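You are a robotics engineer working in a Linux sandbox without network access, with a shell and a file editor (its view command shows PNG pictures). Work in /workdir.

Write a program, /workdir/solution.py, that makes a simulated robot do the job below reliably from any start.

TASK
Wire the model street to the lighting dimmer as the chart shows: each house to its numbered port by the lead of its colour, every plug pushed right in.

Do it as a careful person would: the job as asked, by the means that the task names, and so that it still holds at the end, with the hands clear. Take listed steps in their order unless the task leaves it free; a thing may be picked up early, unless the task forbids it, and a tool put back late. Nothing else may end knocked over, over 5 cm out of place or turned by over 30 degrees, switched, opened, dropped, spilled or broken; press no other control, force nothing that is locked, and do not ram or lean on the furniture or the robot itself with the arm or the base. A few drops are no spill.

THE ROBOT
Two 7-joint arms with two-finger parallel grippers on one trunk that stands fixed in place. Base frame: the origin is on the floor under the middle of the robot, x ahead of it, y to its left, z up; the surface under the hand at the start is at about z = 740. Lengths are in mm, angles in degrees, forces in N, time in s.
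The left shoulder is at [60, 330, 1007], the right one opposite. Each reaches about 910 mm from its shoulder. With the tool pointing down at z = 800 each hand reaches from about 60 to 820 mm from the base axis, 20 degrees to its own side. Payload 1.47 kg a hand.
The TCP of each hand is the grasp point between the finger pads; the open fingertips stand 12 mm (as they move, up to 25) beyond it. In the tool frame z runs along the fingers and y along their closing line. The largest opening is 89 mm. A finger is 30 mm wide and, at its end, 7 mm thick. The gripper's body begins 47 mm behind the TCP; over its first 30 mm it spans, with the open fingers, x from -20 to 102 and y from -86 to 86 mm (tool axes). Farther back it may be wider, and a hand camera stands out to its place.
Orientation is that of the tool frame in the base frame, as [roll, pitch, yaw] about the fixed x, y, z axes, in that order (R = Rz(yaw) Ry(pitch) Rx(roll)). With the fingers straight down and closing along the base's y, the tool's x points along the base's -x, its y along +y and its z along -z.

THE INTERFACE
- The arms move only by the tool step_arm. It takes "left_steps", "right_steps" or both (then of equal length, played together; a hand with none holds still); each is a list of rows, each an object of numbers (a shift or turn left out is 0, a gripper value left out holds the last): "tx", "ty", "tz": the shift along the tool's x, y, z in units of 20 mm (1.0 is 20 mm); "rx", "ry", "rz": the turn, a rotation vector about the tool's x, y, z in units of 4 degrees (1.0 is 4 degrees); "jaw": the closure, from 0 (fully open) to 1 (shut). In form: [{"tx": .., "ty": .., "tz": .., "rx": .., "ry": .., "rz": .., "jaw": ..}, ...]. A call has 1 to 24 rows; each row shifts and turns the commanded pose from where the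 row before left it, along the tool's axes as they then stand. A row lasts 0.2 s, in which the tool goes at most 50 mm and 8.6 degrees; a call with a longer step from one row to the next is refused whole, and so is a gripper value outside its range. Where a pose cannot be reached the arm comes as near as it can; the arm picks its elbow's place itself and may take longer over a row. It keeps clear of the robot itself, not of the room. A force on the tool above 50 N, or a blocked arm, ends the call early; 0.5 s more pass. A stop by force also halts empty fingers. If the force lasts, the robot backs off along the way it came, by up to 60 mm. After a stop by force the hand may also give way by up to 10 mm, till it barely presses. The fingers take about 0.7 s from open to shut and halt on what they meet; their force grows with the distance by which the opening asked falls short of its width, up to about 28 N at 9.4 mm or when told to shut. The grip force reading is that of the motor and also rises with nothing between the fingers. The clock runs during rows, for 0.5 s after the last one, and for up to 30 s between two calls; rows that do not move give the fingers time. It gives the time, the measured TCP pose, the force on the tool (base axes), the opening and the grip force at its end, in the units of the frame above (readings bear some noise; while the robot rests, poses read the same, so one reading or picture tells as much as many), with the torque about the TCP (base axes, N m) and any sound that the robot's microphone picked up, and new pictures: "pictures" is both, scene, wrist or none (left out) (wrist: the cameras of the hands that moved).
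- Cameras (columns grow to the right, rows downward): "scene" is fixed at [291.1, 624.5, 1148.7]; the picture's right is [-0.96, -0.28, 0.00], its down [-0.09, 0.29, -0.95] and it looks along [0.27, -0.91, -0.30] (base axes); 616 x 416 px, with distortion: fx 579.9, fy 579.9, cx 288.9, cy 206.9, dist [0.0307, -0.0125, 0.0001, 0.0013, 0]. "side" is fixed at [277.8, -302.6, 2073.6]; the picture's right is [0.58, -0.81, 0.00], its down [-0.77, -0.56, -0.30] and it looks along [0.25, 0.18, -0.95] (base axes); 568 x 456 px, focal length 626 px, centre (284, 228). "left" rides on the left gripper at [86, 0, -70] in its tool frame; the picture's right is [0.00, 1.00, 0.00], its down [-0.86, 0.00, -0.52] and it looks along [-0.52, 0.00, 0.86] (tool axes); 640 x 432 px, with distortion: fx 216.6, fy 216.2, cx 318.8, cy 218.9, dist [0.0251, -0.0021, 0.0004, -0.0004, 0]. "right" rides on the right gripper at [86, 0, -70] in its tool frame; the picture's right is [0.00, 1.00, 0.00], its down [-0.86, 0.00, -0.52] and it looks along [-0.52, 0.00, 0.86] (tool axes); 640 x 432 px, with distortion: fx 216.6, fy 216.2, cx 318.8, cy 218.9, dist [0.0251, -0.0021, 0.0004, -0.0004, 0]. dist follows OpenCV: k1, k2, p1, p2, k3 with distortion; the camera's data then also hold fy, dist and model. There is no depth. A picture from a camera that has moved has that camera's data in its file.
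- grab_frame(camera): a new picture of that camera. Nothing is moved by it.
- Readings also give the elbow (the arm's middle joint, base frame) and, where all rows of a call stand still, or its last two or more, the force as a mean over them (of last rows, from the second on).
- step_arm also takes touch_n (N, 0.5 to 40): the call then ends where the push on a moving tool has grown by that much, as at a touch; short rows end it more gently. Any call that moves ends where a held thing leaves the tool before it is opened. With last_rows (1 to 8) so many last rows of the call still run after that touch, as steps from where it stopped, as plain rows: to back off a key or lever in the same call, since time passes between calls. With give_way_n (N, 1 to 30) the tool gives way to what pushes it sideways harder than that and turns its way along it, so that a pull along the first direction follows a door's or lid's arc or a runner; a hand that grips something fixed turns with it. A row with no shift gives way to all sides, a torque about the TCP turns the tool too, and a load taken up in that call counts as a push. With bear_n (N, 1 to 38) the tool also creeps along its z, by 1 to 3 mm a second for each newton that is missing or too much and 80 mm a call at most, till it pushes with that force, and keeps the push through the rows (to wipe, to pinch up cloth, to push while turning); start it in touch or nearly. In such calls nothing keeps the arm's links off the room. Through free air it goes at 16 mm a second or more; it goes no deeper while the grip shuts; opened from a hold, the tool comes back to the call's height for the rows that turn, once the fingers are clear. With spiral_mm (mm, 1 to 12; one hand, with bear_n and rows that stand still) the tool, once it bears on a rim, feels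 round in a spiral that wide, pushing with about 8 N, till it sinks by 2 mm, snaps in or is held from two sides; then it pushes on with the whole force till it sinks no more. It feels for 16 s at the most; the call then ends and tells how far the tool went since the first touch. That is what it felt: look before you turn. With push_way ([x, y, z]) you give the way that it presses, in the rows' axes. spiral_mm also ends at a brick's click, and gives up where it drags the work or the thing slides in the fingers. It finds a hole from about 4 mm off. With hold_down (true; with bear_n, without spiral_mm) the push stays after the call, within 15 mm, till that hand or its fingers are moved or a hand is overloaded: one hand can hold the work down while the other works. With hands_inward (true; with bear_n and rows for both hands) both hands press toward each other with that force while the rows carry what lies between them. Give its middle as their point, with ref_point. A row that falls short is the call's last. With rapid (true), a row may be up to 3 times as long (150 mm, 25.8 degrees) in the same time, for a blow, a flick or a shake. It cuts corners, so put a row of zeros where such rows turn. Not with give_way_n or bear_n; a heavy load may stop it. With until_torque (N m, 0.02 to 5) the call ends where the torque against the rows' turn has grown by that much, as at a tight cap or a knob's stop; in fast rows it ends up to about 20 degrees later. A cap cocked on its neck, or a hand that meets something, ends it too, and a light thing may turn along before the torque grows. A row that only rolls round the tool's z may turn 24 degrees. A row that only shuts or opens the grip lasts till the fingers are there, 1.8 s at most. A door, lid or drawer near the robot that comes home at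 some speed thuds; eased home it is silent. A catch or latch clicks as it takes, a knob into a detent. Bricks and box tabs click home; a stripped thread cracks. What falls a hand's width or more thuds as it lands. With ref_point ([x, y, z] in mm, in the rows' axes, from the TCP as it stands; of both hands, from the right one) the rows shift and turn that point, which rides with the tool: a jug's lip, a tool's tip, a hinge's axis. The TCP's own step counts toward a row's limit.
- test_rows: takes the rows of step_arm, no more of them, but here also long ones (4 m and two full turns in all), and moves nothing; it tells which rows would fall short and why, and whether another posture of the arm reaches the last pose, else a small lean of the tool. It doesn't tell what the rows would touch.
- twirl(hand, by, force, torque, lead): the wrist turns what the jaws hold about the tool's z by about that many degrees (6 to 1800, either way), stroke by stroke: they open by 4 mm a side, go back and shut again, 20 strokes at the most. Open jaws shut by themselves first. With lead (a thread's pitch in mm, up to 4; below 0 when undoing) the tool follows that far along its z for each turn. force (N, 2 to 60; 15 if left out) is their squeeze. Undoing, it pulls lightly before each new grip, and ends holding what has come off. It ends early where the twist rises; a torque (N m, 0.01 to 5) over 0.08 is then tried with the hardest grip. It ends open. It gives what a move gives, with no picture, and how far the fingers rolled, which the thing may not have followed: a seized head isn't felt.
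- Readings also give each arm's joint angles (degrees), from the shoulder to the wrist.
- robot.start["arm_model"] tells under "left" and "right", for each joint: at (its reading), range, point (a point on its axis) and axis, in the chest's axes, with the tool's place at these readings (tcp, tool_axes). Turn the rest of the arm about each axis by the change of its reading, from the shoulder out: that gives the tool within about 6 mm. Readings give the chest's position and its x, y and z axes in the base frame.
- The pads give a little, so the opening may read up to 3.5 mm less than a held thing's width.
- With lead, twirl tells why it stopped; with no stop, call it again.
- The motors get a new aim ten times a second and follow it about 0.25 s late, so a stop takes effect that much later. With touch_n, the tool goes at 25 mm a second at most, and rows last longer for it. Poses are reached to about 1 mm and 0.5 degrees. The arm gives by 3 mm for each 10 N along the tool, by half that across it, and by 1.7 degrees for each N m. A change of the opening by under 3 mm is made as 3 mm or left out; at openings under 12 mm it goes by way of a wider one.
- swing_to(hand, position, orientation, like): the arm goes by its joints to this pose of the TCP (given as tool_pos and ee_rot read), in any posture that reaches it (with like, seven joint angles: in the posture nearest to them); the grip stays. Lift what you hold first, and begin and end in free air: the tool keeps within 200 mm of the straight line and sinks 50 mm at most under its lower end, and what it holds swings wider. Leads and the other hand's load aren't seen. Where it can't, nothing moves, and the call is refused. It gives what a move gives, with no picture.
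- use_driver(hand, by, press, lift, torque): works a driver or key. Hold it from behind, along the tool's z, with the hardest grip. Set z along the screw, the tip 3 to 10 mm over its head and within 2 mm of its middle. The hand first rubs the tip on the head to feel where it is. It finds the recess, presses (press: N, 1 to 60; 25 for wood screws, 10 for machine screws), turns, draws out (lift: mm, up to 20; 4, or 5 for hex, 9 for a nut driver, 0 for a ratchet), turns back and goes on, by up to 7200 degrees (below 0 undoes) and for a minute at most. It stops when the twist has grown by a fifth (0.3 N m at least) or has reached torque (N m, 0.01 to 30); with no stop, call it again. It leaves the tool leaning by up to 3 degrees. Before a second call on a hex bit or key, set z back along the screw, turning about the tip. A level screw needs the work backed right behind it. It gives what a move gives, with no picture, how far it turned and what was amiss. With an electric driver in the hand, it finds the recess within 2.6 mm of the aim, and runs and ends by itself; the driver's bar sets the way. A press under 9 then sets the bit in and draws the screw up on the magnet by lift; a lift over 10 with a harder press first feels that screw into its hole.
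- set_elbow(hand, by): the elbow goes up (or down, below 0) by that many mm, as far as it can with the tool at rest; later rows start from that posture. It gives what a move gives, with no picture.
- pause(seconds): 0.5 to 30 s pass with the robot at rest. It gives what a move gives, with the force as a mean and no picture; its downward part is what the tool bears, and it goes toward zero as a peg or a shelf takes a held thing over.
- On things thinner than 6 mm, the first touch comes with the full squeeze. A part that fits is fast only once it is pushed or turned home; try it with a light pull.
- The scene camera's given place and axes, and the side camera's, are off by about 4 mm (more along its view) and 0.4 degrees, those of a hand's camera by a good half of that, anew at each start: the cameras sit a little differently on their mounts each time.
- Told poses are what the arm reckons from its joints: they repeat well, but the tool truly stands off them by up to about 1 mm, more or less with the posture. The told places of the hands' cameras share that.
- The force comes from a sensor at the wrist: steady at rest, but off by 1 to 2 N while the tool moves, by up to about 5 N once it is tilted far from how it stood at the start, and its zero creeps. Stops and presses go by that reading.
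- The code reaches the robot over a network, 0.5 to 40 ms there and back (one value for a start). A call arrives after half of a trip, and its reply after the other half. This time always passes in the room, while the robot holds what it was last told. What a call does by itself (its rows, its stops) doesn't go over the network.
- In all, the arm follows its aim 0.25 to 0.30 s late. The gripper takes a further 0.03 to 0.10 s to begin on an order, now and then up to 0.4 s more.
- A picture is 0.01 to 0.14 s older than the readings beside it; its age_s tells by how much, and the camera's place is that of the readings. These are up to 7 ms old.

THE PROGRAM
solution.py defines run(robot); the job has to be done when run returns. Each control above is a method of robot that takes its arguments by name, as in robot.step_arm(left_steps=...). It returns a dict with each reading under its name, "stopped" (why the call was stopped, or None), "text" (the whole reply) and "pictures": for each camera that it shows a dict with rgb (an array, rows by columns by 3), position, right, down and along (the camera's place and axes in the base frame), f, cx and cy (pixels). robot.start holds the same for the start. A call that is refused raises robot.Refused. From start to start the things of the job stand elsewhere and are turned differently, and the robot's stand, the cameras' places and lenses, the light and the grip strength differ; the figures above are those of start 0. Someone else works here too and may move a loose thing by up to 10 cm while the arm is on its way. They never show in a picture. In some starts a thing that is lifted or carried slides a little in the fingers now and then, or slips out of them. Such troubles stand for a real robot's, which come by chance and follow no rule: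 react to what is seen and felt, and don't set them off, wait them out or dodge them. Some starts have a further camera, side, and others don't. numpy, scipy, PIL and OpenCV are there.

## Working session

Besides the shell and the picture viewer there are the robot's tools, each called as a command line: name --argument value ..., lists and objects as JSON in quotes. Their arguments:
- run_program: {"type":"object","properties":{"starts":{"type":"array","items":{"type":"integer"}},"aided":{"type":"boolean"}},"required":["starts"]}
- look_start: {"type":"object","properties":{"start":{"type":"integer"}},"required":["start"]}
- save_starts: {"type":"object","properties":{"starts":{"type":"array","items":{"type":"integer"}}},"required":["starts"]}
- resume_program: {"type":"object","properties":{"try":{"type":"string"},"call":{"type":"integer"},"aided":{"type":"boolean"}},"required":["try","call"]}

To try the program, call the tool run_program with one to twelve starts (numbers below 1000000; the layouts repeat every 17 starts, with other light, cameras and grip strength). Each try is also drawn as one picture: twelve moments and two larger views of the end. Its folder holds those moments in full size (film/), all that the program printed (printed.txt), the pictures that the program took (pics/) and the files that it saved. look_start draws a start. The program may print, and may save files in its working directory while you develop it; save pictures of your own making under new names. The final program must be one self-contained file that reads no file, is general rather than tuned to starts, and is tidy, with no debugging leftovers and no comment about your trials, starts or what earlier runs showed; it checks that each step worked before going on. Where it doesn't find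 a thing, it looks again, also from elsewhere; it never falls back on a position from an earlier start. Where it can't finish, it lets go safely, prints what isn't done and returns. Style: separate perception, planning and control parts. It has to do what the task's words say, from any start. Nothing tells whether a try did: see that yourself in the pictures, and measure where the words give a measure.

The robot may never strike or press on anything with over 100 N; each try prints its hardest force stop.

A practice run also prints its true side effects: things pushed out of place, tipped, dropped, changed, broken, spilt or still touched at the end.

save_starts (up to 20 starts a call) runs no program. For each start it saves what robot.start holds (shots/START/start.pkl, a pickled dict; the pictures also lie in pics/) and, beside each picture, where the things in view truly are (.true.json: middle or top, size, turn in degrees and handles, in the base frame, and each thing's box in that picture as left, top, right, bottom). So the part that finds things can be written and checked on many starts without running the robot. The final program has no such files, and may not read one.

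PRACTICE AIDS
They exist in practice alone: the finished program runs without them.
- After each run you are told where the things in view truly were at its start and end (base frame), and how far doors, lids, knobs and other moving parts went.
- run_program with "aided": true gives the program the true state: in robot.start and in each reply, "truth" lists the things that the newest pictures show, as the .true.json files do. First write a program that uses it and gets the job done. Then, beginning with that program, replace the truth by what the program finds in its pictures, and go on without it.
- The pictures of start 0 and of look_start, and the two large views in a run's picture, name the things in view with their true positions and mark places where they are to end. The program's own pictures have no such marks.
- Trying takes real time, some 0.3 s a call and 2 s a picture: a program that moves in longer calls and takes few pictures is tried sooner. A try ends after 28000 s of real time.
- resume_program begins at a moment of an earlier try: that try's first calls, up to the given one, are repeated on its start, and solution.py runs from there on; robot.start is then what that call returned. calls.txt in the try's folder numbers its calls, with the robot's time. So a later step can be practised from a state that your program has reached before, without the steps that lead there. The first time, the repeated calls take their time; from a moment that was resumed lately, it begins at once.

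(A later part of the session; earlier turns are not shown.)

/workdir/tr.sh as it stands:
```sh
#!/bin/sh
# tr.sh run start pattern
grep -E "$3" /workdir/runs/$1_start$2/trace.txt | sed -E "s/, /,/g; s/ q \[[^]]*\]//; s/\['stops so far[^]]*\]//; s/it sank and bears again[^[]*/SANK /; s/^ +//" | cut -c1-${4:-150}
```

run_program --starts '[112,129,105,98,100,117,106,4010,4033,122,115,146]'

```text
start 112: the program ran to its end; ended at 728 s after 333 calls; force stops 0; side effects: none; picture: runs/029_start112/film.png
truly, at the start (base frame, mm): red lead middle [433.0, 42.0, 742.0]; red jack plug middle [409.0, -84.0, 746.0], turned 159.0 degrees; red jack plug middle [366.0, -68.0, 746.0], turned 159.0 degrees; yellow lead middle [513.0, -287.0, 743.0]; yellow jack plug middle [509.0, -157.0, 746.0], turned -14.0 degrees; yellow jack plug middle [555.0, -166.0, 746.0], turned -6.0 degrees; green lead middle [529.0, 48.0, 742.0]; green jack plug middle [536.0, -83.0, 746.0], turned 163.0 degrees; green jack plug middle [493.0, -69.0, 746.0], turned 163.0 degrees; blue lead middle [505.0, -355.0, 743.0]; blue jack plug middle [470.0, -233.0, 746.0], turned 6.0 degrees; blue jack plug middle [515.0, -225.0, 746.0], turned -2.0 degrees; flat card box inner wall middle [473.0, 194.0, 741.0], turned to 0.0 degrees (shut 90.0, open 0.0); wiring chart middle [757.0, -72.0, 873.0], turned -89.0 degrees; flat card box wall top middle [473.0, 221.0, 741.0], turned to -0.0 degrees (shut 90.0, open 0.0); flat card box front wall middle [473.0, 249.0, 741.0], turned to -0.0 degrees (shut 90.0, open 0.0)
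truly, at the end (base frame, mm): red lead middle [463.0, -91.0, 759.0]; red jack plug middle [557.0, 66.0, 774.0], turned -90.0 degrees; red jack plug middle [557.0, -246.0, 774.0], turned -90.0 degrees; yellow lead middle [544.0, -120.0, 752.0]; yellow jack plug middle [557.0, -196.0, 774.0], turned -90.0 degrees; yellow jack plug middle [557.0, 6.0, 774.0], turned -89.0 degrees; green lead middle [511.0, -153.0, 769.0]; green jack plug middle [557.0, -54.0, 774.0], turned -91.0 degrees; green jack plug middle [557.0, -346.0, 774.0], turned -91.0 degrees; blue lead middle [452.0, -230.0, 762.0]; blue jack plug middle [557.0, -114.0, 774.0], turned -90.0 degrees; blue jack plug middle [557.0, -296.0, 774.0], turned -89.0 degrees; wiring chart middle [757.0, -72.0, 873.0], turned -89.0 degrees
truly, parts that move: flat card box inner wall turns from 90 (shut) to 0 (open) degrees: 0 at the start, 0 to 0 on the way, 0 at the end; flat card box wall top turns from 90 (shut) to 0 (open) degrees: -0 at the start, -0 to -0 on the way, 0 at the end; flat card box front wall turns from 90 (shut) to 0 (open) degrees: -0 at the start, -0 to -0 on the way, -0 at the end; flat card box right front ear turns from 90 (shut) to 0 (open) degrees: -0 at the start, -0 to -0 on the way, 0 at the end; flat card box left front ear turns from 90 (shut) to 0 (open) degrees: -0 at the start, -0 to -0 on the way, 0 at the end
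Trying again: there is no room to grasp the blue plug.
Trying again: there is no room to grasp the blue plug.
Trying again: there is no room to grasp the blue plug.
Trying again: there is no room to grasp the blue plug.

start 129: the program ran to its end; ended at 573 s after 276 calls; force stops 0; side effects: none; picture: runs/029_start129/film.png
truly, at the start (base frame, mm): red lead middle [433.0, 42.0, 742.0]; red jack plug middle [409.0, -84.0, 746.0], turned 159.0 degrees; red jack plug middle [366.0, -68.0, 746.0], turned 159.0 degrees; yellow lead middle [513.0, -287.0, 743.0]; yellow jack plug middle [509.0, -157.0, 746.0], turned -14.0 degrees; yellow jack plug middle [555.0, -166.0, 746.0], turned -6.0 degrees; green lead middle [529.0, 48.0, 742.0]; green jack plug middle [536.0, -83.0, 746.0], turned 163.0 degrees; green jack plug middle [493.0, -70.0, 746.0], turned 163.0 degrees; blue lead middle [505.0, -355.0, 743.0]; blue jack plug middle [470.0, -233.0, 746.0], turned 6.0 degrees; blue jack plug middle [515.0, -225.0, 746.0], turned -2.0 degrees; wiring chart middle [757.0, -73.0, 873.0], turned -89.0 degrees; flat card box inner wall middle [473.0, 194.0, 741.0], turned to 0.0 degrees (shut 90.0, open 0.0); flat card box wall top middle [473.0, 221.0, 741.0], turned to -0.0 degrees (shut 90.0, open 0.0); flat card box front wall middle [473.0, 249.0, 741.0], turned to -0.0 degrees (shut 90.0, open 0.0)
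truly, at the end (base frame, mm): red lead middle [463.0, -90.0, 757.0]; red jack plug middle [557.0, 66.0, 774.0], turned -90.0 degrees; red jack plug middle [557.0, -246.0, 774.0], turned -90.0 degrees; yellow lead middle [542.0, -125.0, 753.0]; yellow jack plug middle [557.0, -196.0, 774.0], turned -91.0 degrees; yellow jack plug middle [557.0, 6.0, 774.0], turned -89.0 degrees; green lead middle [524.0, -156.0, 770.0]; green jack plug middle [557.0, -54.0, 774.0], turned -91.0 degrees; green jack plug middle [557.0, -346.0, 774.0], turned -90.0 degrees; blue lead middle [461.0, -238.0, 762.0]; blue jack plug middle [557.0, -114.0, 774.0], turned -90.0 degrees; blue jack plug middle [557.0, -296.0, 774.0], turned -90.0 degrees; wiring chart middle [757.0, -73.0, 873.0], turned -89.0 degrees
truly, parts that move: flat card box inner wall turns from 90 (shut) to 0 (open) degrees: 0 at the start, 0 to 0 on the way, 0 at the end; flat card box wall top turns from 90 (shut) to 0 (open) degrees: -0 at the start, -0 to -0 on the way, 0 at the end; flat card box front wall turns from 90 (shut) to 0 (open) degrees: -0 at the start, -0 to -0 on the way, -0 at the end; flat card box right front ear turns from 90 (shut) to 0 (open) degrees: -0 at the start, -0 to -0 on the way, 0 at the end; flat card box left front ear turns from 90 (shut) to 0 (open) degrees: -0 at the start, -0 to -0 on the way, 0 at the end

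start 105: the program ran to its end; ended at 516 s after 251 calls; force stops 0; side effects: none; picture: runs/029_start105/film.png
truly, at the start (base frame, mm): red lead middle [518.0, 20.0, 743.0]; red jack plug middle [494.0, -110.0, 746.0], turned 168.0 degrees; red jack plug middle [457.0, -89.0, 746.0], turned 160.0 degrees; yellow lead middle [600.0, -419.0, 742.0]; yellow jack plug middle [603.0, -307.0, 746.0], turned 13.0 degrees; yellow jack plug middle [646.0, -297.0, 746.0], turned 13.0 degrees; green lead middle [559.0, -19.0, 742.0]; green jack plug middle [593.0, -142.0, 746.0], turned -179.0 degrees; green jack plug middle [548.0, -149.0, 746.0], turned -178.0 degrees; blue lead middle [482.0, -382.0, 742.0]; blue jack plug middle [433.0, -262.0, 746.0], turned 12.0 degrees; blue jack plug middle [478.0, -253.0, 746.0], turned 12.0 degrees; flat card box left front ear middle [467.0, 248.0, 741.0], turned to -0.0 degrees (shut 90.0, open 0.0); flat card box inner wall middle [573.0, 194.0, 741.0], turned to 0.0 degrees (shut 90.0, open 0.0); flat card box wall top middle [573.0, 221.0, 741.0], turned to -0.0 degrees (shut 90.0, open 0.0); flat card box front wall middle [573.0, 249.0, 741.0], turned to -0.0 degrees (shut 90.0, open 0.0)
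truly, at the end (base frame, mm): red lead middle [589.0, -74.0, 756.0]; red jack plug middle [657.0, -246.0, 774.0], turned -90.0 degrees; red jack plug middle [657.0, 66.0, 774.0], turned -90.0 degrees; yellow lead middle [606.0, -134.0, 760.0]; yellow jack plug middle [657.0, 6.0, 774.0], turned -90.0 degrees; yellow jack plug middle [657.0, -196.0, 774.0], turned -91.0 degrees; green lead middle [557.0, -200.0, 751.0]; green jack plug middle [657.0, -54.0, 774.0], turned -90.0 degrees; green jack plug middle [657.0, -346.0, 774.0], turned -90.0 degrees; blue lead middle [559.0, -205.0, 756.0]; blue jack plug middle [657.0, -114.0, 774.0], turned -90.0 degrees; blue jack plug middle [657.0, -296.0, 774.0], turned -90.0 degrees; wiring chart middle [919.0, -254.0, 873.0], turned -101.0 degrees
truly, parts that move: flat card box left front ear turns from 90 (shut) to 0 (open) degrees: -0 at the start, -0 to -0 on the way, -0 at the end; flat card box inner wall turns from 90 (shut) to 0 (open) degrees: 0 at the start, 0 to 0 on the way, 0 at the end; flat card box wall top turns from 90 (shut) to 0 (open) degrees: -0 at the start, -0 to -0 on the way, -0 at the end; flat card box front wall turns from 90 (shut) to 0 (open) degrees: -0 at the start, -0 to -0 on the way, -0 at the end; flat card box right front ear turns from 90 (shut) to 0 (open) degrees: -0 at the start, -0 to -0 on the way, -0 at the end

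start 98: the program ran to its end; ended at 528 s after 250 calls; force stops 0; side effects: none; picture: runs/029_start98/film.png
truly, at the start (base frame, mm): red lead middle [467.0, 107.0, 742.0]; red jack plug middle [505.0, -17.0, 746.0], turned -173.0 degrees; red jack plug middle [459.0, -22.0, 746.0], turned -173.0 degrees; yellow lead middle [622.0, -296.0, 742.0]; yellow jack plug middle [617.0, -167.0, 746.0], turned -7.0 degrees; yellow jack plug middle [661.0, -173.0, 746.0], turned -7.0 degrees; green lead middle [597.0, 56.0, 742.0]; green jack plug middle [622.0, -74.0, 746.0], turned 169.0 degrees; green jack plug middle [578.0, -66.0, 746.0], turned 169.0 degrees; blue lead middle [397.0, -361.0, 728.0]; blue jack plug middle [432.0, -238.0, 746.0], turned -32.0 degrees; blue jack plug middle [473.0, -263.0, 746.0], turned -32.0 degrees; flat card box inner wall middle [573.0, 194.0, 741.0], turned to 0.0 degrees (shut 90.0, open 0.0); flat card box left front ear middle [467.0, 248.0, 741.0], turned to -0.0 degrees (shut 90.0, open 0.0); flat card box wall top middle [573.0, 221.0, 741.0], turned to -0.0 degrees (shut 90.0, open 0.0); flat card box front wall middle [573.0, 249.0, 741.0], turned to -0.0 degrees (shut 90.0, open 0.0)
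truly, at the end (base frame, mm): red lead middle [561.0, -91.0, 754.0]; red jack plug middle [657.0, 66.0, 774.0], turned -90.0 degrees; red jack plug middle [657.0, -246.0, 774.0], turned -90.0 degrees; yellow lead middle [571.0, -88.0, 757.0]; yellow jack plug middle [657.0, 6.0, 774.0], turned -90.0 degrees; yellow jack plug middle [657.0, -196.0, 774.0], turned -90.0 degrees; green lead middle [556.0, -202.0, 752.0]; green jack plug middle [657.0, -54.0, 774.0], turned -90.0 degrees; green jack plug middle [657.0, -346.0, 774.0], turned -90.0 degrees; blue lead middle [553.0, -208.0, 757.0]; blue jack plug middle [657.0, -114.0, 774.0], turned -91.0 degrees; blue jack plug middle [657.0, -296.0, 774.0], turned -90.0 degrees; wiring chart middle [939.0, -96.0, 873.0], turned -101.0 degrees
truly, parts that move: flat card box inner wall turns from 90 (shut) to 0 (open) degrees: 0 at the start, 0 to 0 on the way, 0 at the end; flat card box left front ear turns from 90 (shut) to 0 (open) degrees: -0 at the start, -0 to -0 on the way, 0 at the end; flat card box wall top turns from 90 (shut) to 0 (open) degrees: -0 at the start, -0 to -0 on the way, 0 at the end; flat card box front wall turns from 90 (shut) to 0 (open) degrees: -0 at the start, -0 to -0 on the way, -0 at the end; flat card box right front ear turns from 90 (shut) to 0 (open) degrees: -0 at the start, -0 to -0 on the way, 0 at the end

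start 100: the program ran to its end; ended at 515 s after 250 calls; force stops 0; side effects: none; picture: runs/029_start100/film.png
truly, at the start (base frame, mm): red lead middle [517.0, -95.0, 742.0]; red jack plug middle [482.0, -219.0, 746.0], turned 154.0 degrees; red jack plug middle [441.0, -200.0, 746.0], turned 154.0 degrees; yellow lead middle [575.0, -487.0, 742.0]; yellow jack plug middle [529.0, -366.0, 746.0], turned 11.0 degrees; yellow jack plug middle [573.0, -357.0, 746.0], turned 11.0 degrees; green lead middle [623.0, -67.0, 742.0]; green jack plug middle [638.0, -195.0, 746.0], turned 176.0 degrees; green jack plug middle [592.0, -192.0, 746.0], turned 176.0 degrees; blue lead middle [467.0, -501.0, 742.0]; blue jack plug middle [439.0, -375.0, 746.0], turned 2.0 degrees; blue jack plug middle [485.0, -373.0, 746.0], turned 2.0 degrees; flat card box inner wall middle [573.0, 94.0, 741.0], turned to 0.0 degrees (shut 90.0, open 0.0); flat card box wall top middle [573.0, 121.0, 741.0], turned to -0.0 degrees (shut 90.0, open 0.0); flat card box front wall middle [573.0, 149.0, 741.0], turned to -0.0 degrees (shut 90.0, open 0.0); flat card box left front ear middle [467.0, 148.0, 741.0], turned to -0.0 degrees (shut 90.0, open 0.0)
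truly, at the end (base frame, mm): red lead middle [572.0, -190.0, 771.0]; red jack plug middle [657.0, -346.0, 774.0], turned -90.0 degrees; red jack plug middle [657.0, -34.0, 774.0], turned -90.0 degrees; yellow lead middle [565.0, -203.0, 754.0]; yellow jack plug middle [657.0, -94.0, 774.0], turned -90.0 degrees; yellow jack plug middle [657.0, -296.0, 774.0], turned -90.0 degrees; green lead middle [555.0, -296.0, 754.0]; green jack plug middle [657.0, -154.0, 774.0], turned -90.0 degrees; green jack plug middle [657.0, -446.0, 774.0], turned -90.0 degrees; blue lead middle [537.0, -306.0, 754.0]; blue jack plug middle [657.0, -214.0, 774.0], turned -90.0 degrees; blue jack plug middle [657.0, -396.0, 774.0], turned -90.0 degrees; wiring chart middle [960.0, -340.0, 873.0], turned -87.0 degrees
truly, parts that move: flat card box inner wall turns from 90 (shut) to 0 (open) degrees: 0 at the start, 0 to 0 on the way, 0 at the end; flat card box wall top turns from 90 (shut) to 0 (open) degrees: -0 at the start, -0 to -0 on the way, -0 at the end; flat card box front wall turns from 90 (shut) to 0 (open) degrees: -0 at the start, -0 to -0 on the way, -0 at the end; flat card box left front ear turns from 90 (shut) to 0 (open) degrees: -0 at the start, -0 to -0 on the way, -0 at the end; flat card box right front ear turns from 90 (shut) to 0 (open) degrees: -0 at the start, -0 to -0 on the way, -0 at the end

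start 117: the program ran to its end; ended at 535 s after 262 calls; force stops 0; side effects: none; picture: runs/029_start117/film.png
truly, at the start (base frame, mm): red lead middle [517.0, -95.0, 742.0]; red jack plug middle [482.0, -220.0, 746.0], turned 154.0 degrees; red jack plug middle [441.0, -200.0, 746.0], turned 154.0 degrees; yellow lead middle [575.0, -487.0, 742.0]; yellow jack plug middle [529.0, -366.0, 746.0], turned 11.0 degrees; yellow jack plug middle [573.0, -358.0, 746.0], turned 11.0 degrees; green lead middle [623.0, -67.0, 742.0]; green jack plug middle [638.0, -195.0, 746.0], turned 176.0 degrees; green jack plug middle [592.0, -192.0, 746.0], turned 176.0 degrees; blue lead middle [467.0, -501.0, 742.0]; blue jack plug middle [439.0, -375.0, 746.0], turned 2.0 degrees; blue jack plug middle [485.0, -373.0, 746.0], turned 2.0 degrees; flat card box inner wall middle [573.0, 94.0, 741.0], turned to 0.0 degrees (shut 90.0, open 0.0); flat card box left front ear middle [467.0, 148.0, 741.0], turned to -0.0 degrees (shut 90.0, open 0.0); flat card box wall top middle [573.0, 121.0, 741.0], turned to -0.0 degrees (shut 90.0, open 0.0); flat card box front wall middle [573.0, 149.0, 741.0], turned to -0.0 degrees (shut 90.0, open 0.0)
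truly, at the end (base frame, mm): red lead middle [567.0, -190.0, 771.0]; red jack plug middle [657.0, -346.0, 774.0], turned -90.0 degrees; red jack plug middle [657.0, -34.0, 774.0], turned -90.0 degrees; yellow lead middle [562.0, -204.0, 752.0]; yellow jack plug middle [657.0, -94.0, 774.0], turned -90.0 degrees; yellow jack plug middle [657.0, -296.0, 774.0], turned -90.0 degrees; green lead middle [555.0, -297.0, 754.0]; green jack plug middle [657.0, -154.0, 774.0], turned -90.0 degrees; green jack plug middle [657.0, -446.0, 774.0], turned -90.0 degrees; blue lead middle [537.0, -306.0, 754.0]; blue jack plug middle [657.0, -214.0, 774.0], turned -90.0 degrees; blue jack plug middle [657.0, -396.0, 774.0], turned -90.0 degrees; wiring chart middle [960.0, -340.0, 873.0], turned -87.0 degrees
truly, parts that move: flat card box inner wall turns from 90 (shut) to 0 (open) degrees: 0 at the start, 0 to 0 on the way, 0 at the end; flat card box left front ear turns from 90 (shut) to 0 (open) degrees: -0 at the start, -0 to -0 on the way, -0 at the end; flat card box wall top turns from 90 (shut) to 0 (open) degrees: -0 at the start, -0 to -0 on the way, -0 at the end; flat card box front wall turns from 90 (shut) to 0 (open) degrees: -0 at the start, -0 to -0 on the way, -0 at the end; flat card box right front ear turns from 90 (shut) to 0 (open) degrees: -0 at the start, -0 to -0 on the way, -0 at the end

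start 106: the program ran to its end; ended at 491 s after 242 calls; force stops 0; side effects: none; picture: runs/029_start106/film.png
truly, at the start (base frame, mm): red lead middle [462.0, 62.0, 742.0]; red jack plug middle [500.0, -61.0, 746.0], turned -173.0 degrees; red jack plug middle [455.0, -67.0, 746.0], turned -173.0 degrees; yellow lead middle [622.0, -421.0, 742.0]; yellow jack plug middle [544.0, -318.0, 746.0], turned 27.0 degrees; yellow jack plug middle [584.0, -298.0, 746.0], turned 27.0 degrees; green lead middle [535.0, -48.0, 742.0]; green jack plug middle [510.0, -158.0, 746.0], turned -178.0 degrees; green jack plug middle [465.0, -159.0, 746.0], turned -178.0 degrees; blue lead middle [477.0, -463.0, 742.0]; blue jack plug middle [440.0, -341.0, 746.0], turned 8.0 degrees; blue jack plug middle [485.0, -334.0, 746.0], turned 8.0 degrees; flat card box inner wall middle [573.0, 144.0, 741.0], turned to 0.0 degrees (shut 90.0, open 0.0); flat card box left front ear middle [467.0, 198.0, 741.0], turned to -0.0 degrees (shut 90.0, open 0.0); flat card box wall top middle [573.0, 171.0, 741.0], turned to -0.0 degrees (shut 90.0, open 0.0); flat card box front wall middle [573.0, 199.0, 741.0], turned to -0.0 degrees (shut 90.0, open 0.0)
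truly, at the end (base frame, mm): red lead middle [588.0, -139.0, 763.0]; red jack plug middle [657.0, -296.0, 774.0], turned -90.0 degrees; red jack plug middle [657.0, 16.0, 774.0], turned -90.0 degrees; yellow lead middle [577.0, -167.0, 754.0]; yellow jack plug middle [657.0, -44.0, 774.0], turned -90.0 degrees; yellow jack plug middle [657.0, -246.0, 774.0], turned -90.0 degrees; green lead middle [565.0, -242.0, 762.0]; green jack plug middle [657.0, -396.0, 774.0], turned -90.0 degrees; green jack plug middle [657.0, -104.0, 774.0], turned -90.0 degrees; blue lead middle [563.0, -255.0, 755.0]; blue jack plug middle [657.0, -164.0, 774.0], turned -90.0 degrees; blue jack plug middle [657.0, -346.0, 774.0], turned -90.0 degrees; wiring chart middle [937.0, -136.0, 873.0], turned -95.0 degrees
truly, parts that move: flat card box inner wall turns from 90 (shut) to 0 (open) degrees: 0 at the start, 0 to 0 on the way, 0 at the end; flat card box left front ear turns from 90 (shut) to 0 (open) degrees: -0 at the start, -0 to -0 on the way, -0 at the end; flat card box wall top turns from 90 (shut) to 0 (open) degrees: -0 at the start, -0 to -0 on the way, -0 at the end; flat card box front wall turns from 90 (shut) to 0 (open) degrees: -0 at the start, -0 to -0 on the way, -0 at the end; flat card box right front ear turns from 90 (shut) to 0 (open) degrees: -0 at the start, -0 to -0 on the way, -0 at the end

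start 4010: the program ran to its end; ended at 529 s after 255 calls; force stops 0; side effects: none; picture: runs/029_start4010/film.png
truly, at the start (base frame, mm): red lead middle [517.0, -95.0, 742.0]; red jack plug middle [482.0, -219.0, 746.0], turned 154.0 degrees; red jack plug middle [441.0, -200.0, 746.0], turned 154.0 degrees; yellow lead middle [575.0, -487.0, 742.0]; yellow jack plug middle [529.0, -366.0, 746.0], turned 11.0 degrees; yellow jack plug middle [573.0, -357.0, 746.0], turned 11.0 degrees; green lead middle [623.0, -67.0, 742.0]; green jack plug middle [638.0, -195.0, 746.0], turned 176.0 degrees; green jack plug middle [592.0, -192.0, 746.0], turned 176.0 degrees; blue lead middle [467.0, -501.0, 742.0]; blue jack plug middle [439.0, -375.0, 746.0], turned 2.0 degrees; blue jack plug middle [485.0, -373.0, 746.0], turned 2.0 degrees; flat card box inner wall middle [573.0, 94.0, 741.0], turned to 0.0 degrees (shut 90.0, open 0.0); flat card box left front ear middle [467.0, 148.0, 741.0], turned to -0.0 degrees (shut 90.0, open 0.0); flat card box wall top middle [573.0, 121.0, 741.0], turned to -0.0 degrees (shut 90.0, open 0.0); flat card box front wall middle [573.0, 149.0, 741.0], turned to -0.0 degrees (shut 90.0, open 0.0)
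truly, at the end (base frame, mm): red lead middle [588.0, -189.0, 769.0]; red jack plug middle [657.0, -346.0, 774.0], turned -90.0 degrees; red jack plug middle [657.0, -34.0, 774.0], turned -90.0 degrees; yellow lead middle [564.0, -205.0, 753.0]; yellow jack plug middle [657.0, -94.0, 774.0], turned -90.0 degrees; yellow jack plug middle [657.0, -296.0, 774.0], turned -90.0 degrees; green lead middle [555.0, -295.0, 754.0]; green jack plug middle [657.0, -154.0, 774.0], turned -90.0 degrees; green jack plug middle [657.0, -446.0, 774.0], turned -90.0 degrees; blue lead middle [537.0, -306.0, 754.0]; blue jack plug middle [657.0, -214.0, 774.0], turned -90.0 degrees; blue jack plug middle [657.0, -396.0, 774.0], turned -90.0 degrees; wiring chart middle [960.0, -340.0, 873.0], turned -87.0 degrees
truly, parts that move: flat card box inner wall turns from 90 (shut) to 0 (open) degrees: 0 at the start, 0 to 0 on the way, 0 at the end; flat card box left front ear turns from 90 (shut) to 0 (open) degrees: -0 at the start, -0 to -0 on the way, -0 at the end; flat card box wall top turns from 90 (shut) to 0 (open) degrees: -0 at the start, -0 to -0 on the way, -0 at the end; flat card box front wall turns from 90 (shut) to 0 (open) degrees: -0 at the start, -0 to -0 on the way, -0 at the end; flat card box right front ear turns from 90 (shut) to 0 (open) degrees: -0 at the start, -0 to -0 on the way, -0 at the end

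start 4033: the program ran to its end; ended at 459 s after 233 calls; force stops 0; side effects: none; picture: runs/029_start4033/film.png
truly, at the start (base frame, mm): red lead middle [462.0, 62.0, 742.0]; red jack plug middle [500.0, -61.0, 746.0], turned -173.0 degrees; red jack plug middle [455.0, -66.0, 746.0], turned -173.0 degrees; yellow lead middle [623.0, -421.0, 742.0]; yellow jack plug middle [544.0, -318.0, 746.0], turned 27.0 degrees; yellow jack plug middle [584.0, -297.0, 746.0], turned 27.0 degrees; green lead middle [535.0, -48.0, 742.0]; green jack plug middle [510.0, -158.0, 746.0], turned -178.0 degrees; green jack plug middle [465.0, -159.0, 746.0], turned -178.0 degrees; blue lead middle [477.0, -463.0, 742.0]; blue jack plug middle [440.0, -341.0, 746.0], turned 8.0 degrees; blue jack plug middle [485.0, -334.0, 746.0], turned 8.0 degrees; flat card box left front ear middle [467.0, 198.0, 741.0], turned to -0.0 degrees (shut 90.0, open 0.0); flat card box inner wall middle [573.0, 144.0, 741.0], turned to 0.0 degrees (shut 90.0, open 0.0); flat card box wall top middle [573.0, 171.0, 741.0], turned to -0.0 degrees (shut 90.0, open 0.0); flat card box front wall middle [573.0, 199.0, 741.0], turned to -0.0 degrees (shut 90.0, open 0.0)
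truly, at the end (base frame, mm): red lead middle [560.0, -140.0, 764.0]; red jack plug middle [657.0, 16.0, 774.0], turned -90.0 degrees; red jack plug middle [657.0, -296.0, 774.0], turned -90.0 degrees; yellow lead middle [579.0, -170.0, 756.0]; yellow jack plug middle [657.0, -44.0, 774.0], turned -90.0 degrees; yellow jack plug middle [657.0, -246.0, 774.0], turned -90.0 degrees; green lead middle [567.0, -241.0, 760.0]; green jack plug middle [657.0, -396.0, 774.0], turned -90.0 degrees; green jack plug middle [657.0, -104.0, 774.0], turned -90.0 degrees; blue lead middle [563.0, -255.0, 755.0]; blue jack plug middle [657.0, -164.0, 774.0], turned -90.0 degrees; blue jack plug middle [657.0, -346.0, 774.0], turned -90.0 degrees; wiring chart middle [937.0, -135.0, 873.0], turned -95.0 degrees
truly, parts that move: flat card box left front ear turns from 90 (shut) to 0 (open) degrees: -0 at the start, -0 to -0 on the way, 0 at the end; flat card box inner wall turns from 90 (shut) to 0 (open) degrees: 0 at the start, 0 to 0 on the way, 0 at the end; flat card box wall top turns from 90 (shut) to 0 (open) degrees: -0 at the start, -0 to -0 on the way, 0 at the end; flat card box front wall turns from 90 (shut) to 0 (open) degrees: -0 at the start, -0 to -0 on the way, -0 at the end; flat card box right front ear turns from 90 (shut) to 0 (open) degrees: -0 at the start, -0 to -0 on the way, 0 at the end

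start 122: the program ran to its end; ended at 531 s after 249 calls; force stops 0; side effects: none; picture: runs/029_start122/film.png
truly, at the start (base frame, mm): red lead middle [518.0, 20.0, 743.0]; red jack plug middle [494.0, -110.0, 746.0], turned 168.0 degrees; red jack plug middle [457.0, -89.0, 746.0], turned 160.0 degrees; yellow lead middle [600.0, -419.0, 742.0]; yellow jack plug middle [603.0, -307.0, 746.0], turned 13.0 degrees; yellow jack plug middle [646.0, -297.0, 746.0], turned 13.0 degrees; green lead middle [559.0, -19.0, 742.0]; green jack plug middle [593.0, -142.0, 746.0], turned -179.0 degrees; green jack plug middle [548.0, -149.0, 746.0], turned -178.0 degrees; blue lead middle [482.0, -382.0, 742.0]; blue jack plug middle [433.0, -262.0, 746.0], turned 12.0 degrees; blue jack plug middle [478.0, -253.0, 746.0], turned 12.0 degrees; flat card box inner wall middle [573.0, 194.0, 741.0], turned to 0.0 degrees (shut 90.0, open 0.0); flat card box left front ear middle [467.0, 248.0, 741.0], turned to -0.0 degrees (shut 90.0, open 0.0); flat card box wall top middle [573.0, 221.0, 741.0], turned to -0.0 degrees (shut 90.0, open 0.0); flat card box front wall middle [573.0, 249.0, 741.0], turned to -0.0 degrees (shut 90.0, open 0.0)
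truly, at the end (base frame, mm): red lead middle [590.0, -74.0, 756.0]; red jack plug middle [657.0, -246.0, 774.0], turned -90.0 degrees; red jack plug middle [657.0, 66.0, 774.0], turned -90.0 degrees; yellow lead middle [607.0, -134.0, 760.0]; yellow jack plug middle [657.0, 6.0, 774.0], turned -90.0 degrees; yellow jack plug middle [657.0, -196.0, 774.0], turned -91.0 degrees; green lead middle [557.0, -201.0, 751.0]; green jack plug middle [657.0, -54.0, 774.0], turned -90.0 degrees; green jack plug middle [657.0, -346.0, 774.0], turned -90.0 degrees; blue lead middle [559.0, -205.0, 757.0]; blue jack plug middle [657.0, -114.0, 774.0], turned -90.0 degrees; blue jack plug middle [657.0, -296.0, 774.0], turned -90.0 degrees; wiring chart middle [919.0, -254.0, 873.0], turned -101.0 degrees
truly, parts that move: flat card box inner wall turns from 90 (shut) to 0 (open) degrees: 0 at the start, 0 to 0 on the way, 0 at the end; flat card box left front ear turns from 90 (shut) to 0 (open) degrees: -0 at the start, -0 to -0 on the way, -0 at the end; flat card box wall top turns from 90 (shut) to 0 (open) degrees: -0 at the start, -0 to -0 on the way, -0 at the end; flat card box front wall turns from 90 (shut) to 0 (open) degrees: -0 at the start, -0 to -0 on the way, -0 at the end; flat card box right front ear turns from 90 (shut) to 0 (open) degrees: -0 at the start, -0 to -0 on the way, -0 at the end

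start 115: the program ran to its end; ended at 549 s after 241 calls; force stops 0; side effects: none; picture: runs/029_start115/film.png
truly, at the start (base frame, mm): red lead middle [467.0, 107.0, 742.0]; red jack plug middle [505.0, -16.0, 746.0], turned -173.0 degrees; red jack plug middle [459.0, -22.0, 746.0], turned -173.0 degrees; yellow lead middle [623.0, -296.0, 742.0]; yellow jack plug middle [617.0, -167.0, 746.0], turned -7.0 degrees; yellow jack plug middle [661.0, -172.0, 746.0], turned -7.0 degrees; green lead middle [597.0, 56.0, 742.0]; green jack plug middle [622.0, -74.0, 746.0], turned 169.0 degrees; green jack plug middle [578.0, -66.0, 746.0], turned 169.0 degrees; blue lead middle [397.0, -361.0, 728.0]; blue jack plug middle [432.0, -238.0, 746.0], turned -32.0 degrees; blue jack plug middle [473.0, -263.0, 746.0], turned -32.0 degrees; flat card box left front ear middle [467.0, 248.0, 741.0], turned to -0.0 degrees (shut 90.0, open 0.0); flat card box inner wall middle [573.0, 194.0, 741.0], turned to 0.0 degrees (shut 90.0, open 0.0); flat card box wall top middle [573.0, 221.0, 741.0], turned to -0.0 degrees (shut 90.0, open 0.0); flat card box front wall middle [573.0, 249.0, 741.0], turned to -0.0 degrees (shut 90.0, open 0.0)
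truly, at the end (base frame, mm): red lead middle [561.0, -91.0, 754.0]; red jack plug middle [657.0, 66.0, 774.0], turned -90.0 degrees; red jack plug middle [657.0, -246.0, 774.0], turned -90.0 degrees; yellow lead middle [574.0, -91.0, 756.0]; yellow jack plug middle [657.0, 6.0, 774.0], turned -90.0 degrees; yellow jack plug middle [657.0, -196.0, 774.0], turned -90.0 degrees; green lead middle [556.0, -201.0, 752.0]; green jack plug middle [657.0, -54.0, 774.0], turned -90.0 degrees; green jack plug middle [657.0, -346.0, 774.0], turned -90.0 degrees; blue lead middle [554.0, -209.0, 757.0]; blue jack plug middle [657.0, -114.0, 774.0], turned -90.0 degrees; blue jack plug middle [657.0, -296.0, 774.0], turned -90.0 degrees; wiring chart middle [939.0, -96.0, 873.0], turned -101.0 degrees
truly, parts that move: flat card box left front ear turns from 90 (shut) to 0 (open) degrees: -0 at the start, -0 to -0 on the way, 0 at the end; flat card box inner wall turns from 90 (shut) to 0 (open) degrees: 0 at the start, 0 to 0 on the way, 0 at the end; flat card box wall top turns from 90 (shut) to 0 (open) degrees: -0 at the start, -0 to -0 on the way, 0 at the end; flat card box front wall turns from 90 (shut) to 0 (open) degrees: -0 at the start, -0 to -0 on the way, -0 at the end; flat card box right front ear turns from 90 (shut) to 0 (open) degrees: -0 at the start, -0 to -0 on the way, 0 at the end

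start 146: the program ran to its end; ended at 691 s after 339 calls; force stops 0; side effects: none; picture: runs/029_start146/film.png
truly, at the start (base frame, mm): red lead middle [433.0, 42.0, 742.0]; red jack plug middle [409.0, -84.0, 746.0], turned 159.0 degrees; red jack plug middle [366.0, -68.0, 746.0], turned 159.0 degrees; yellow lead middle [513.0, -287.0, 743.0]; yellow jack plug middle [509.0, -157.0, 746.0], turned -14.0 degrees; yellow jack plug middle [555.0, -166.0, 746.0], turned -6.0 degrees; green lead middle [529.0, 48.0, 742.0]; green jack plug middle [536.0, -83.0, 746.0], turned 163.0 degrees; green jack plug middle [493.0, -69.0, 746.0], turned 163.0 degrees; blue lead middle [505.0, -355.0, 743.0]; blue jack plug middle [470.0, -233.0, 746.0], turned 6.0 degrees; blue jack plug middle [515.0, -225.0, 746.0], turned -2.0 degrees; flat card box inner wall middle [473.0, 194.0, 741.0], turned to 0.0 degrees (shut 90.0, open 0.0); flat card box wall top middle [473.0, 221.0, 741.0], turned to -0.0 degrees (shut 90.0, open 0.0); flat card box left front ear middle [367.0, 248.0, 741.0], turned to -0.0 degrees (shut 90.0, open 0.0); flat card box front wall middle [473.0, 249.0, 741.0], turned to -0.0 degrees (shut 90.0, open 0.0)
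truly, at the end (base frame, mm): red lead middle [468.0, -95.0, 755.0]; red jack plug middle [557.0, 66.0, 774.0], turned -90.0 degrees; red jack plug middle [557.0, -246.0, 774.0], turned -90.0 degrees; yellow lead middle [542.0, -120.0, 753.0]; yellow jack plug middle [557.0, -196.0, 774.0], turned -90.0 degrees; yellow jack plug middle [557.0, 6.0, 774.0], turned -89.0 degrees; green lead middle [522.0, -155.0, 770.0]; green jack plug middle [557.0, -54.0, 774.0], turned -91.0 degrees; green jack plug middle [557.0, -346.0, 774.0], turned -91.0 degrees; blue lead middle [463.0, -238.0, 759.0]; blue jack plug middle [557.0, -114.0, 774.0], turned -90.0 degrees; blue jack plug middle [557.0, -296.0, 774.0], turned -90.0 degrees; wiring chart middle [757.0, -72.0, 873.0], turned -89.0 degrees
truly, parts that move: flat card box inner wall turns from 90 (shut) to 0 (open) degrees: 0 at the start, 0 to 0 on the way, 0 at the end; flat card box wall top turns from 90 (shut) to 0 (open) degrees: -0 at the start, -0 to -0 on the way, 0 at the end; flat card box left front ear turns from 90 (shut) to 0 (open) degrees: -0 at the start, -0 to -0 on the way, 0 at the end; flat card box front wall turns from 90 (shut) to 0 (open) degrees: -0 at the start, -0 to -0 on the way, -0 at the end; flat card box right front ear turns from 90 (shut) to 0 (open) degrees: -0 at the start, -0 to -0 on the way, 0 at the end
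Trying again: there is no room to grasp the blue plug.
Trying again: there is no room to grasp the blue plug.
Trying again: there is no room to grasp the blue plug.
```

```bash
cd /workdir && python3 sm.py 029; ./tr.sh 029 112 "^(#|>>)" | grep -v fit_seated | cut -c1-230 | head -70
```

```text
029_start100 514.6 ^ | g l20 spiral >-154 ^ | g >-446 ^ | y:L12 24,6 ^ | y >-296 ^ | y t275 >-95 ^ | b >-396 ^ | b >-214 ^ | r >-35 ^ | r:L4 e-24 -48,24 ^ | r:L12 e-21 short -12,18 ^ | r >-346 
   gaps -0.2 -0.0 1.1 0.6 0.4 -0.5 0.9 0.8 (1)
029_start105 515.9 ^ -36,48 ^ | y spiral >-195 ^ | y t304 >6 ^ | g:L4 e-20 -12,18 ^ | g >-54 ^ | g >-345 ^ | b >-295 ^ | b t259 spiral >-113 ^ | r >-245 ^ | r >66 
   gaps -0.5 0.2 0.6 0.3 -0.1 -0.1 0.1 0.2 (1)
029_start106 491.1 ^ | y >-246 ^ | y t288 spiral >-44 ^ | b >-346 ^ | b t265 spiral >-164 ^ | g spiral >-104 ^ | g:L4 e-53 -30,24 ^ | g >-396 ^ | r:L12 6,-18 ^ | r >16 ^ | r >-296 
   gaps -1.0 -0.6 -0.1 -0.7 0.1 0.1 0.4 0.3 (1)
029_start112 728.1 ^ | g l20 spiral >-54 ^ | g:L12 -12,-6 ^ -36,66 ^ | y t273 >6 ^ | y >-196 ^ | g >-346 ^ | b t263 >-114 ^ | r spiral >66 ^ | r >-246 ^ !there is no room to grasp the blue plug. ^ !there is no room to grasp the blue plug. ^ !there is no room to grasp the blue plug. ^ !there is no room to grasp the blue plug. ^ DRAW ^ | b:L4 e-47 -12,-6 ^ | b spiral >-296 
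   gaps -0.1 0.4 0.5 0.3 -0.1 -0.4(q0.70) -0.0 0.8 (2)
029_start115 549.2 ^ | g l15 >-55 ^ | g >-346 ^ | y t278 spiral >5 ^ ^ | y:L4 -54,0 ^ | y >-197 ^ | r spiral >65 ^ | r >-246 ^ | b >-296 ^ | b t302 >-115 
   gaps 0.6 1.0 2.0 1.5 -0.6 -0.7 0.0 0.0 (1)
029_start117 535.3 ^ | g l20 >-154 ^ | g >-446 ^ | y:L12 18,12 ^ | y spiral >-296 ^ | y t276 >-94 ^ | b >-396 ^ | b >-214 ^ | r spiral >-34 ^ | r:L4 e-24 -48,24 ^ | r:L4 e-46 -6,18 ^ | r >-346 
   gaps 0.2 0.3 2.0 1.3 0.0 -0.6 0.5 0.5 (1)
029_start122 530.7 ^ -36,48 ^ | y spiral >-195 ^ | y t304 >7 ^ | g:L4 e-23 short -12,18 ^ | g >-53 ^ | g spiral >-345 ^ | b spiral >-295 ^ | b t259 >-113 ^ | r >-245 ^ | r >67 
   gaps -0.0 0.5 1.2 0.7 -0.1 -0.5 0.5 0.3 (1)
029_start129 573.3 ^ | g l20 >-54 ^ | g:L12 -12,-6 ^ -36,66 ^ | y t274 >7 ^ | y spiral >-196 ^ | g spiral >-346 ^ | b t264 >-114 ^ | r >67 ^ | r spiral >-246 ^ DRAW ^ | b e-30 spiral >-296 
   gaps 0.4 0.5 1.4 1.1 0.1 -1.2(q0.69) -0.1 0.7 (2)
029_start146 690.5 ^ | g l20 spiral >-53 ^ | g:L12 -6,-12 ^ -36,66 ^ | y t274 >7 ^ | y spiral >-196 ^ | g >-346 ^ | b t263 >-114 ^ | r >67 ^ | r >-246 ^ !there is no room to grasp the blue plug. ^ ^ !there is no room to grasp the blue plug. ^ !there is no room to grasp the blue plug. ^ DRAW ^ | b e-31 short -6,-12 ^ | b >-296 
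   gaps 0.7 1.6 1.5 1.4 0.1 -0.8(q0.70) 0.5 1.2 (2)
029_start4010 528.6 ^ | g l20 >-155 ^ | g >-446 ^ | y:L12 24,6 ^ | y >-296 ^ | y t276 >-95 ^ | b >-396 ^ | b >-214 ^ | r >-36 ^ | r:L4 e-25 -48,24 ^ | r:L7 e-33 -6,18 ^ | r >-346 
   gaps -0.2 -0.0 1.2 1.0 0.6 0.0 1.6 1.5 (1)
029_start4033 458.8 ^ | y >-246 ^ | y t289 spiral >-45 ^ | b >-345 ^ | b t266 >-164 ^ | g >-105 ^ | g:L4 e-53 -30,24 ^ | g >-395 ^ | r >15 ^ | r >-296 
   gaps -0.3 0.2 1.3 0.9 0.1 -0.1 0.5 0.3 (1)
029_start98 528.4 ^ | g l15 spiral >-55 ^ | g spiral >-346 ^ left:slide -42,66 ^ | y t277 >4 ^ | y:L4 -54,0 ^ | y spiral >-197 ^ | r >64 ^ | r spiral >-247 ^ | b >-296 ^ | b t302 >-115 
   gaps -0.1 0.3 1.4 1.2 -0.1 -1.5(q0.73) -0.1 -0.1 (1)
# choose_plug [green[537.8,-81.1,746.0] h-106 q0.98,G[532.4,-71.2,767.8,-106.3,0.0,20.0] o18 w12 touch firm e0 c3.2]
# go_above 4.54
# approach [green[537.4,-82.7,746.0] h-108 q0.89,G[532.2,-72.6,767.8,-107.7,0.0,20.0] o18 w12 touch firm e0 c3.2,[to->[569.6,-54.0,773.5],0,107.54]]
# grip True
# press True
# choose_plug [green[494.0,-67.7,746.0] h-107 q0.98,G[494.7,-59.6,765.9,-106.7,0.0,5.0] o24 w12 touch firm e0 c0.3]
# go_above 3.59
# approach [green[494.3,-69.1,746.0] h-108 q0.86,G[493.3,-71.9,764.9,-108.0,0.0,0.0] o24 w12 touch loose e0 c6.4,[to->[0,0,0],0,0]]
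# grip True
# slide None [G[493.3,-71.9,764.9,-108.0,0.0,0.0] o24 w12 touch loose e0 c6.4,[-12,-6,0]]
# choose_plug [yellow[555.5,-167.4,746.0] h81 q0.91,G[540.4,-167.1,771.5,-8.6,12.0,0.0] o33.0 w26 touch loose e0 c11.7]
# go_above 0.45
# approach [yellow[556.7,-167.0,746.0] h84 q0.97,G[541.6,-167.4,771.5,-6.3,12.0,0.0] o33.0 w26 touch loose e0 c11.6,[to->[0,0,0],0,0]]
# grip True
# slide None [G[541.6,-167.4,771.5,-6.3,12.0,0.0] o33.0 w26 touch loose e0 c11.6,[-36,66,0]]
# choose_plug [yellow[518.9,-102.6,746.0] h85 q0.75,G[514.6,-110.3,766.8,85.1,0.0,-10.0] o18 w12 touch firm e0 c0.8]
# go_above 4.1
# approach [yellow[519.5,-101.2,746.0] h87 q0.99,G[515.4,-109.0,766.8,87.1,0.0,-10.0] o18 w12 touch firm e0 c1.2,[to->[569.7,5.9,773.5],0,272.77]]
# grip True
# press True
# choose_plug [yellow[483.1,-144.6,746.0] h81 q0.92,G[481.8,-152.5,764.9,80.6,0.0,0.0] o24 w12 touch firm e0 c0.0]
# go_above 6.96
# approach [yellow[483.2,-143.8,746.0] h82 q1.01,G[482.0,-151.7,764.9,81.6,0.0,0.0] o24 w12 touch firm e0 c0.0,[to->[569.9,-196.0,772.7],0,-81.75]]
# grip True
# press True
# choose_plug [green[482.5,-74.3,746.0] h-109 q0.99,G[483.3,-66.1,765.9,-108.5,0.0,5.0] o24 w12 touch firm e0 c0.1]
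# go_above 4.76
# approach [green[482.2,-75.7,746.0] h-109 q0.87,G[483.2,-67.6,765.9,-109.4,0.0,5.0] o24 w12 touch firm e0 c0.1,[to->[569.5,-346.2,772.7],-20,109.24]]
# grip True
# press True
# choose_plug [blue[470.6,-234.1,746.0] h96 q0.98,G[471.3,-242.1,764.9,95.7,0.0,0.0] o24 w12 touch firm e0 c0.0]
# go_above 4.69
# approach [blue[470.6,-233.3,746.0] h97 q1.02,G[471.5,-241.2,764.9,96.6,0.0,0.0] o24 w12 touch firm e0 c0.0,[to->[569.4,-113.9,773.5],0,263.32]]
# grip True
# press True
# choose_plug [red[410.7,-83.6,746.0] h-111 q0.96,G[413.5,-76.1,764.9,-111.0,0.0,0.0] o24 w12 touch firm e0 c0.0]
# go_above 2.89
# approach [red[411.3,-84.2,746.0] h-111 q0.86,G[414.2,-76.7,764.9,-111.2,0.0,0.0] o24 w12 touch firm e0 c0.0,[to->[569.8,65.8,773.5],0,111.04]]
# grip True
# press True
# choose_plug [red[372.2,-55.5,746.0] h-110 q1.00,G[374.9,-48.0,764.9,-109.6,0.0,0.0] o24 w12 touch firm e0 c0.0]
# go_above 7.38
# approach [red[372.4,-56.4,746.0] h-110 q0.87,G[375.1,-48.9,764.9,-109.7,0.0,0.0] o24 w12 touch firm e0 c0.0,[to->[569.8,-246.1,772.7],-10,109.55]]
# grip True
# press True
# choose_plug None
# choose_plug [blue[536.4,-224.3,746.0] h-50 q0.66,G[479.2,-239.2,764.5,53.5,0.0,0.0] o16 w4 touch loose e-19 c9.0]
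# go_above 2.21
>> Trying again: there is no room to grasp the blue plug.
# choose_plug None
# choose_plug [blue[536.4,-224.3,746.0] h-50 q0.68,G[472.0,-250.0,764.5,60.1,0.0,0.0] o16 w4 touch loose e-18 c9.5]
# go_above 2.2
>> Trying again: there is no room to grasp the blue plug.
# choose_plug [blue[536.4,-224.3,746.0] h-50 q0.68,G[479.6,-239.5,764.5,52.9,0.0,0.0] o16 w4 touch loose e-17 c13.5]
# go_above 1.14
>> Trying again: there is no room to grasp the blue plug.
# choose_plug [blue[539.4,-225.8,746.0] h-50 q0.60,G[472.3,-248.6,764.5,58.9,0.0,0.0] o16 w4 touch loose e-22 c15.5]
# go_above 1.15
>> Trying again: there is no room to grasp the blue plug.
# choose_plug None
# choose_plug None
# choose_plug None
# choose_plug None
# choose_plug None
# go_above 0.69
# grip True
# draw_out None
# choose_plug [blue[512.4,-227.3,746.0] h70 q0.66,G[496.5,-269.4,764.5,63.4,0.0,0.0] o16 w4 touch loose e-51 c14.2]
# go_above 1.03
# approach [blue[514.8,-228.2,746.0] h72 q0.72,G[491.9,-281.2,764.5,55.4,0.0,0.0] o16 w4 touch loose e-47 c12.7,[to->[0,0,0],0,0]]
```

```bash
cd /workdir && cat sh.py; grep -nE "pic|choose_plug|>>" runs/029_start112/trace.txt | cut -c1-110 | sed -n 24,62p
```

```text
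from dev import *
# sh.py run start tag|indices [first] [count]
R=Run(sys.argv[1],sys.argv[2]); a=sys.argv[3]
I=[int(x) for x in a.split(',')] if a[0].isdigit() else R.tagged(*a.split(','))
if len(sys.argv)>4: I=I[int(sys.argv[4]):int(sys.argv[4])+int(sys.argv[5])]
def box(i): return (110,20,530,280) if R.L[i]['tag'] not in('plug_in','check_hold') else (180,130,460,330)
n=3 if len(I)>4 else 2
sheet([cv2.resize(R.crop(i,box(i),2,1.15,R.L[i]['tag']),(1500//n,930//n),interpolation=cv2.INTER_AREA) for i in I],n)
174:   pic 17 survey
175:# choose_plug [blue[470.6, -234.1, 746.0] h96 q0.98, G[471.3, -242.1, 764.9, 95.7, 0.0, 0.0] o24 w12 touch
180:   pic 18 look_closely
207:   pic 19 survey
208:# choose_plug [red[410.7, -83.6, 746.0] h-111 q0.96, G[413.5, -76.1, 764.9, -111.0, 0.0, 0.0] o24 w12 touc
212:   pic 20 look_closely
242:   pic 21 survey
243:# choose_plug [red[372.2, -55.5, 746.0] h-110 q1.00, G[374.9, -48.0, 764.9, -109.6, 0.0, 0.0] o24 w12 touc
247:   pic 22 look_closely
273:   pic 23 survey
274:# choose_plug None
276:   pic 24 survey
277:# choose_plug [blue[536.4, -224.3, 746.0] h-50 q0.66, G[479.2, -239.2, 764.5, 53.5, 0.0, 0.0] o16 w4 touch
281:   pic 25 look_closely
283:>> Trying again: there is no room to grasp the blue plug.
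287:   pic 26 survey
288:# choose_plug None
290:   pic 27 survey
291:# choose_plug [blue[536.4, -224.3, 746.0] h-50 q0.68, G[472.0, -250.0, 764.5, 60.1, 0.0, 0.0] o16 w4 touch
295:   pic 28 look_closely
297:>> Trying again: there is no room to grasp the blue plug.
301:   pic 29 survey
302:# choose_plug [blue[536.4, -224.3, 746.0] h-50 q0.68, G[479.6, -239.5, 764.5, 52.9, 0.0, 0.0] o16 w4 touch
307:   pic 30 look_closely
309:>> Trying again: there is no room to grasp the blue plug.
313:   pic 31 survey
314:# choose_plug [blue[539.4, -225.8, 746.0] h-50 q0.60, G[472.3, -248.6, 764.5, 58.9, 0.0, 0.0] o16 w4 touch
319:   pic 32 look_closely
321:>> Trying again: there is no room to grasp the blue plug.
325:   pic 33 survey
326:# choose_plug None
328:   pic 34 survey
329:# choose_plug None
331:   pic 35 survey
332:# choose_plug None
334:   pic 36 survey
335:# choose_plug None
337:   pic 37 survey
338:# choose_plug None
```

```bash
cd /workdir && python3 sh.py 029 112 17,19,23,25
```

```text
(no output)
```

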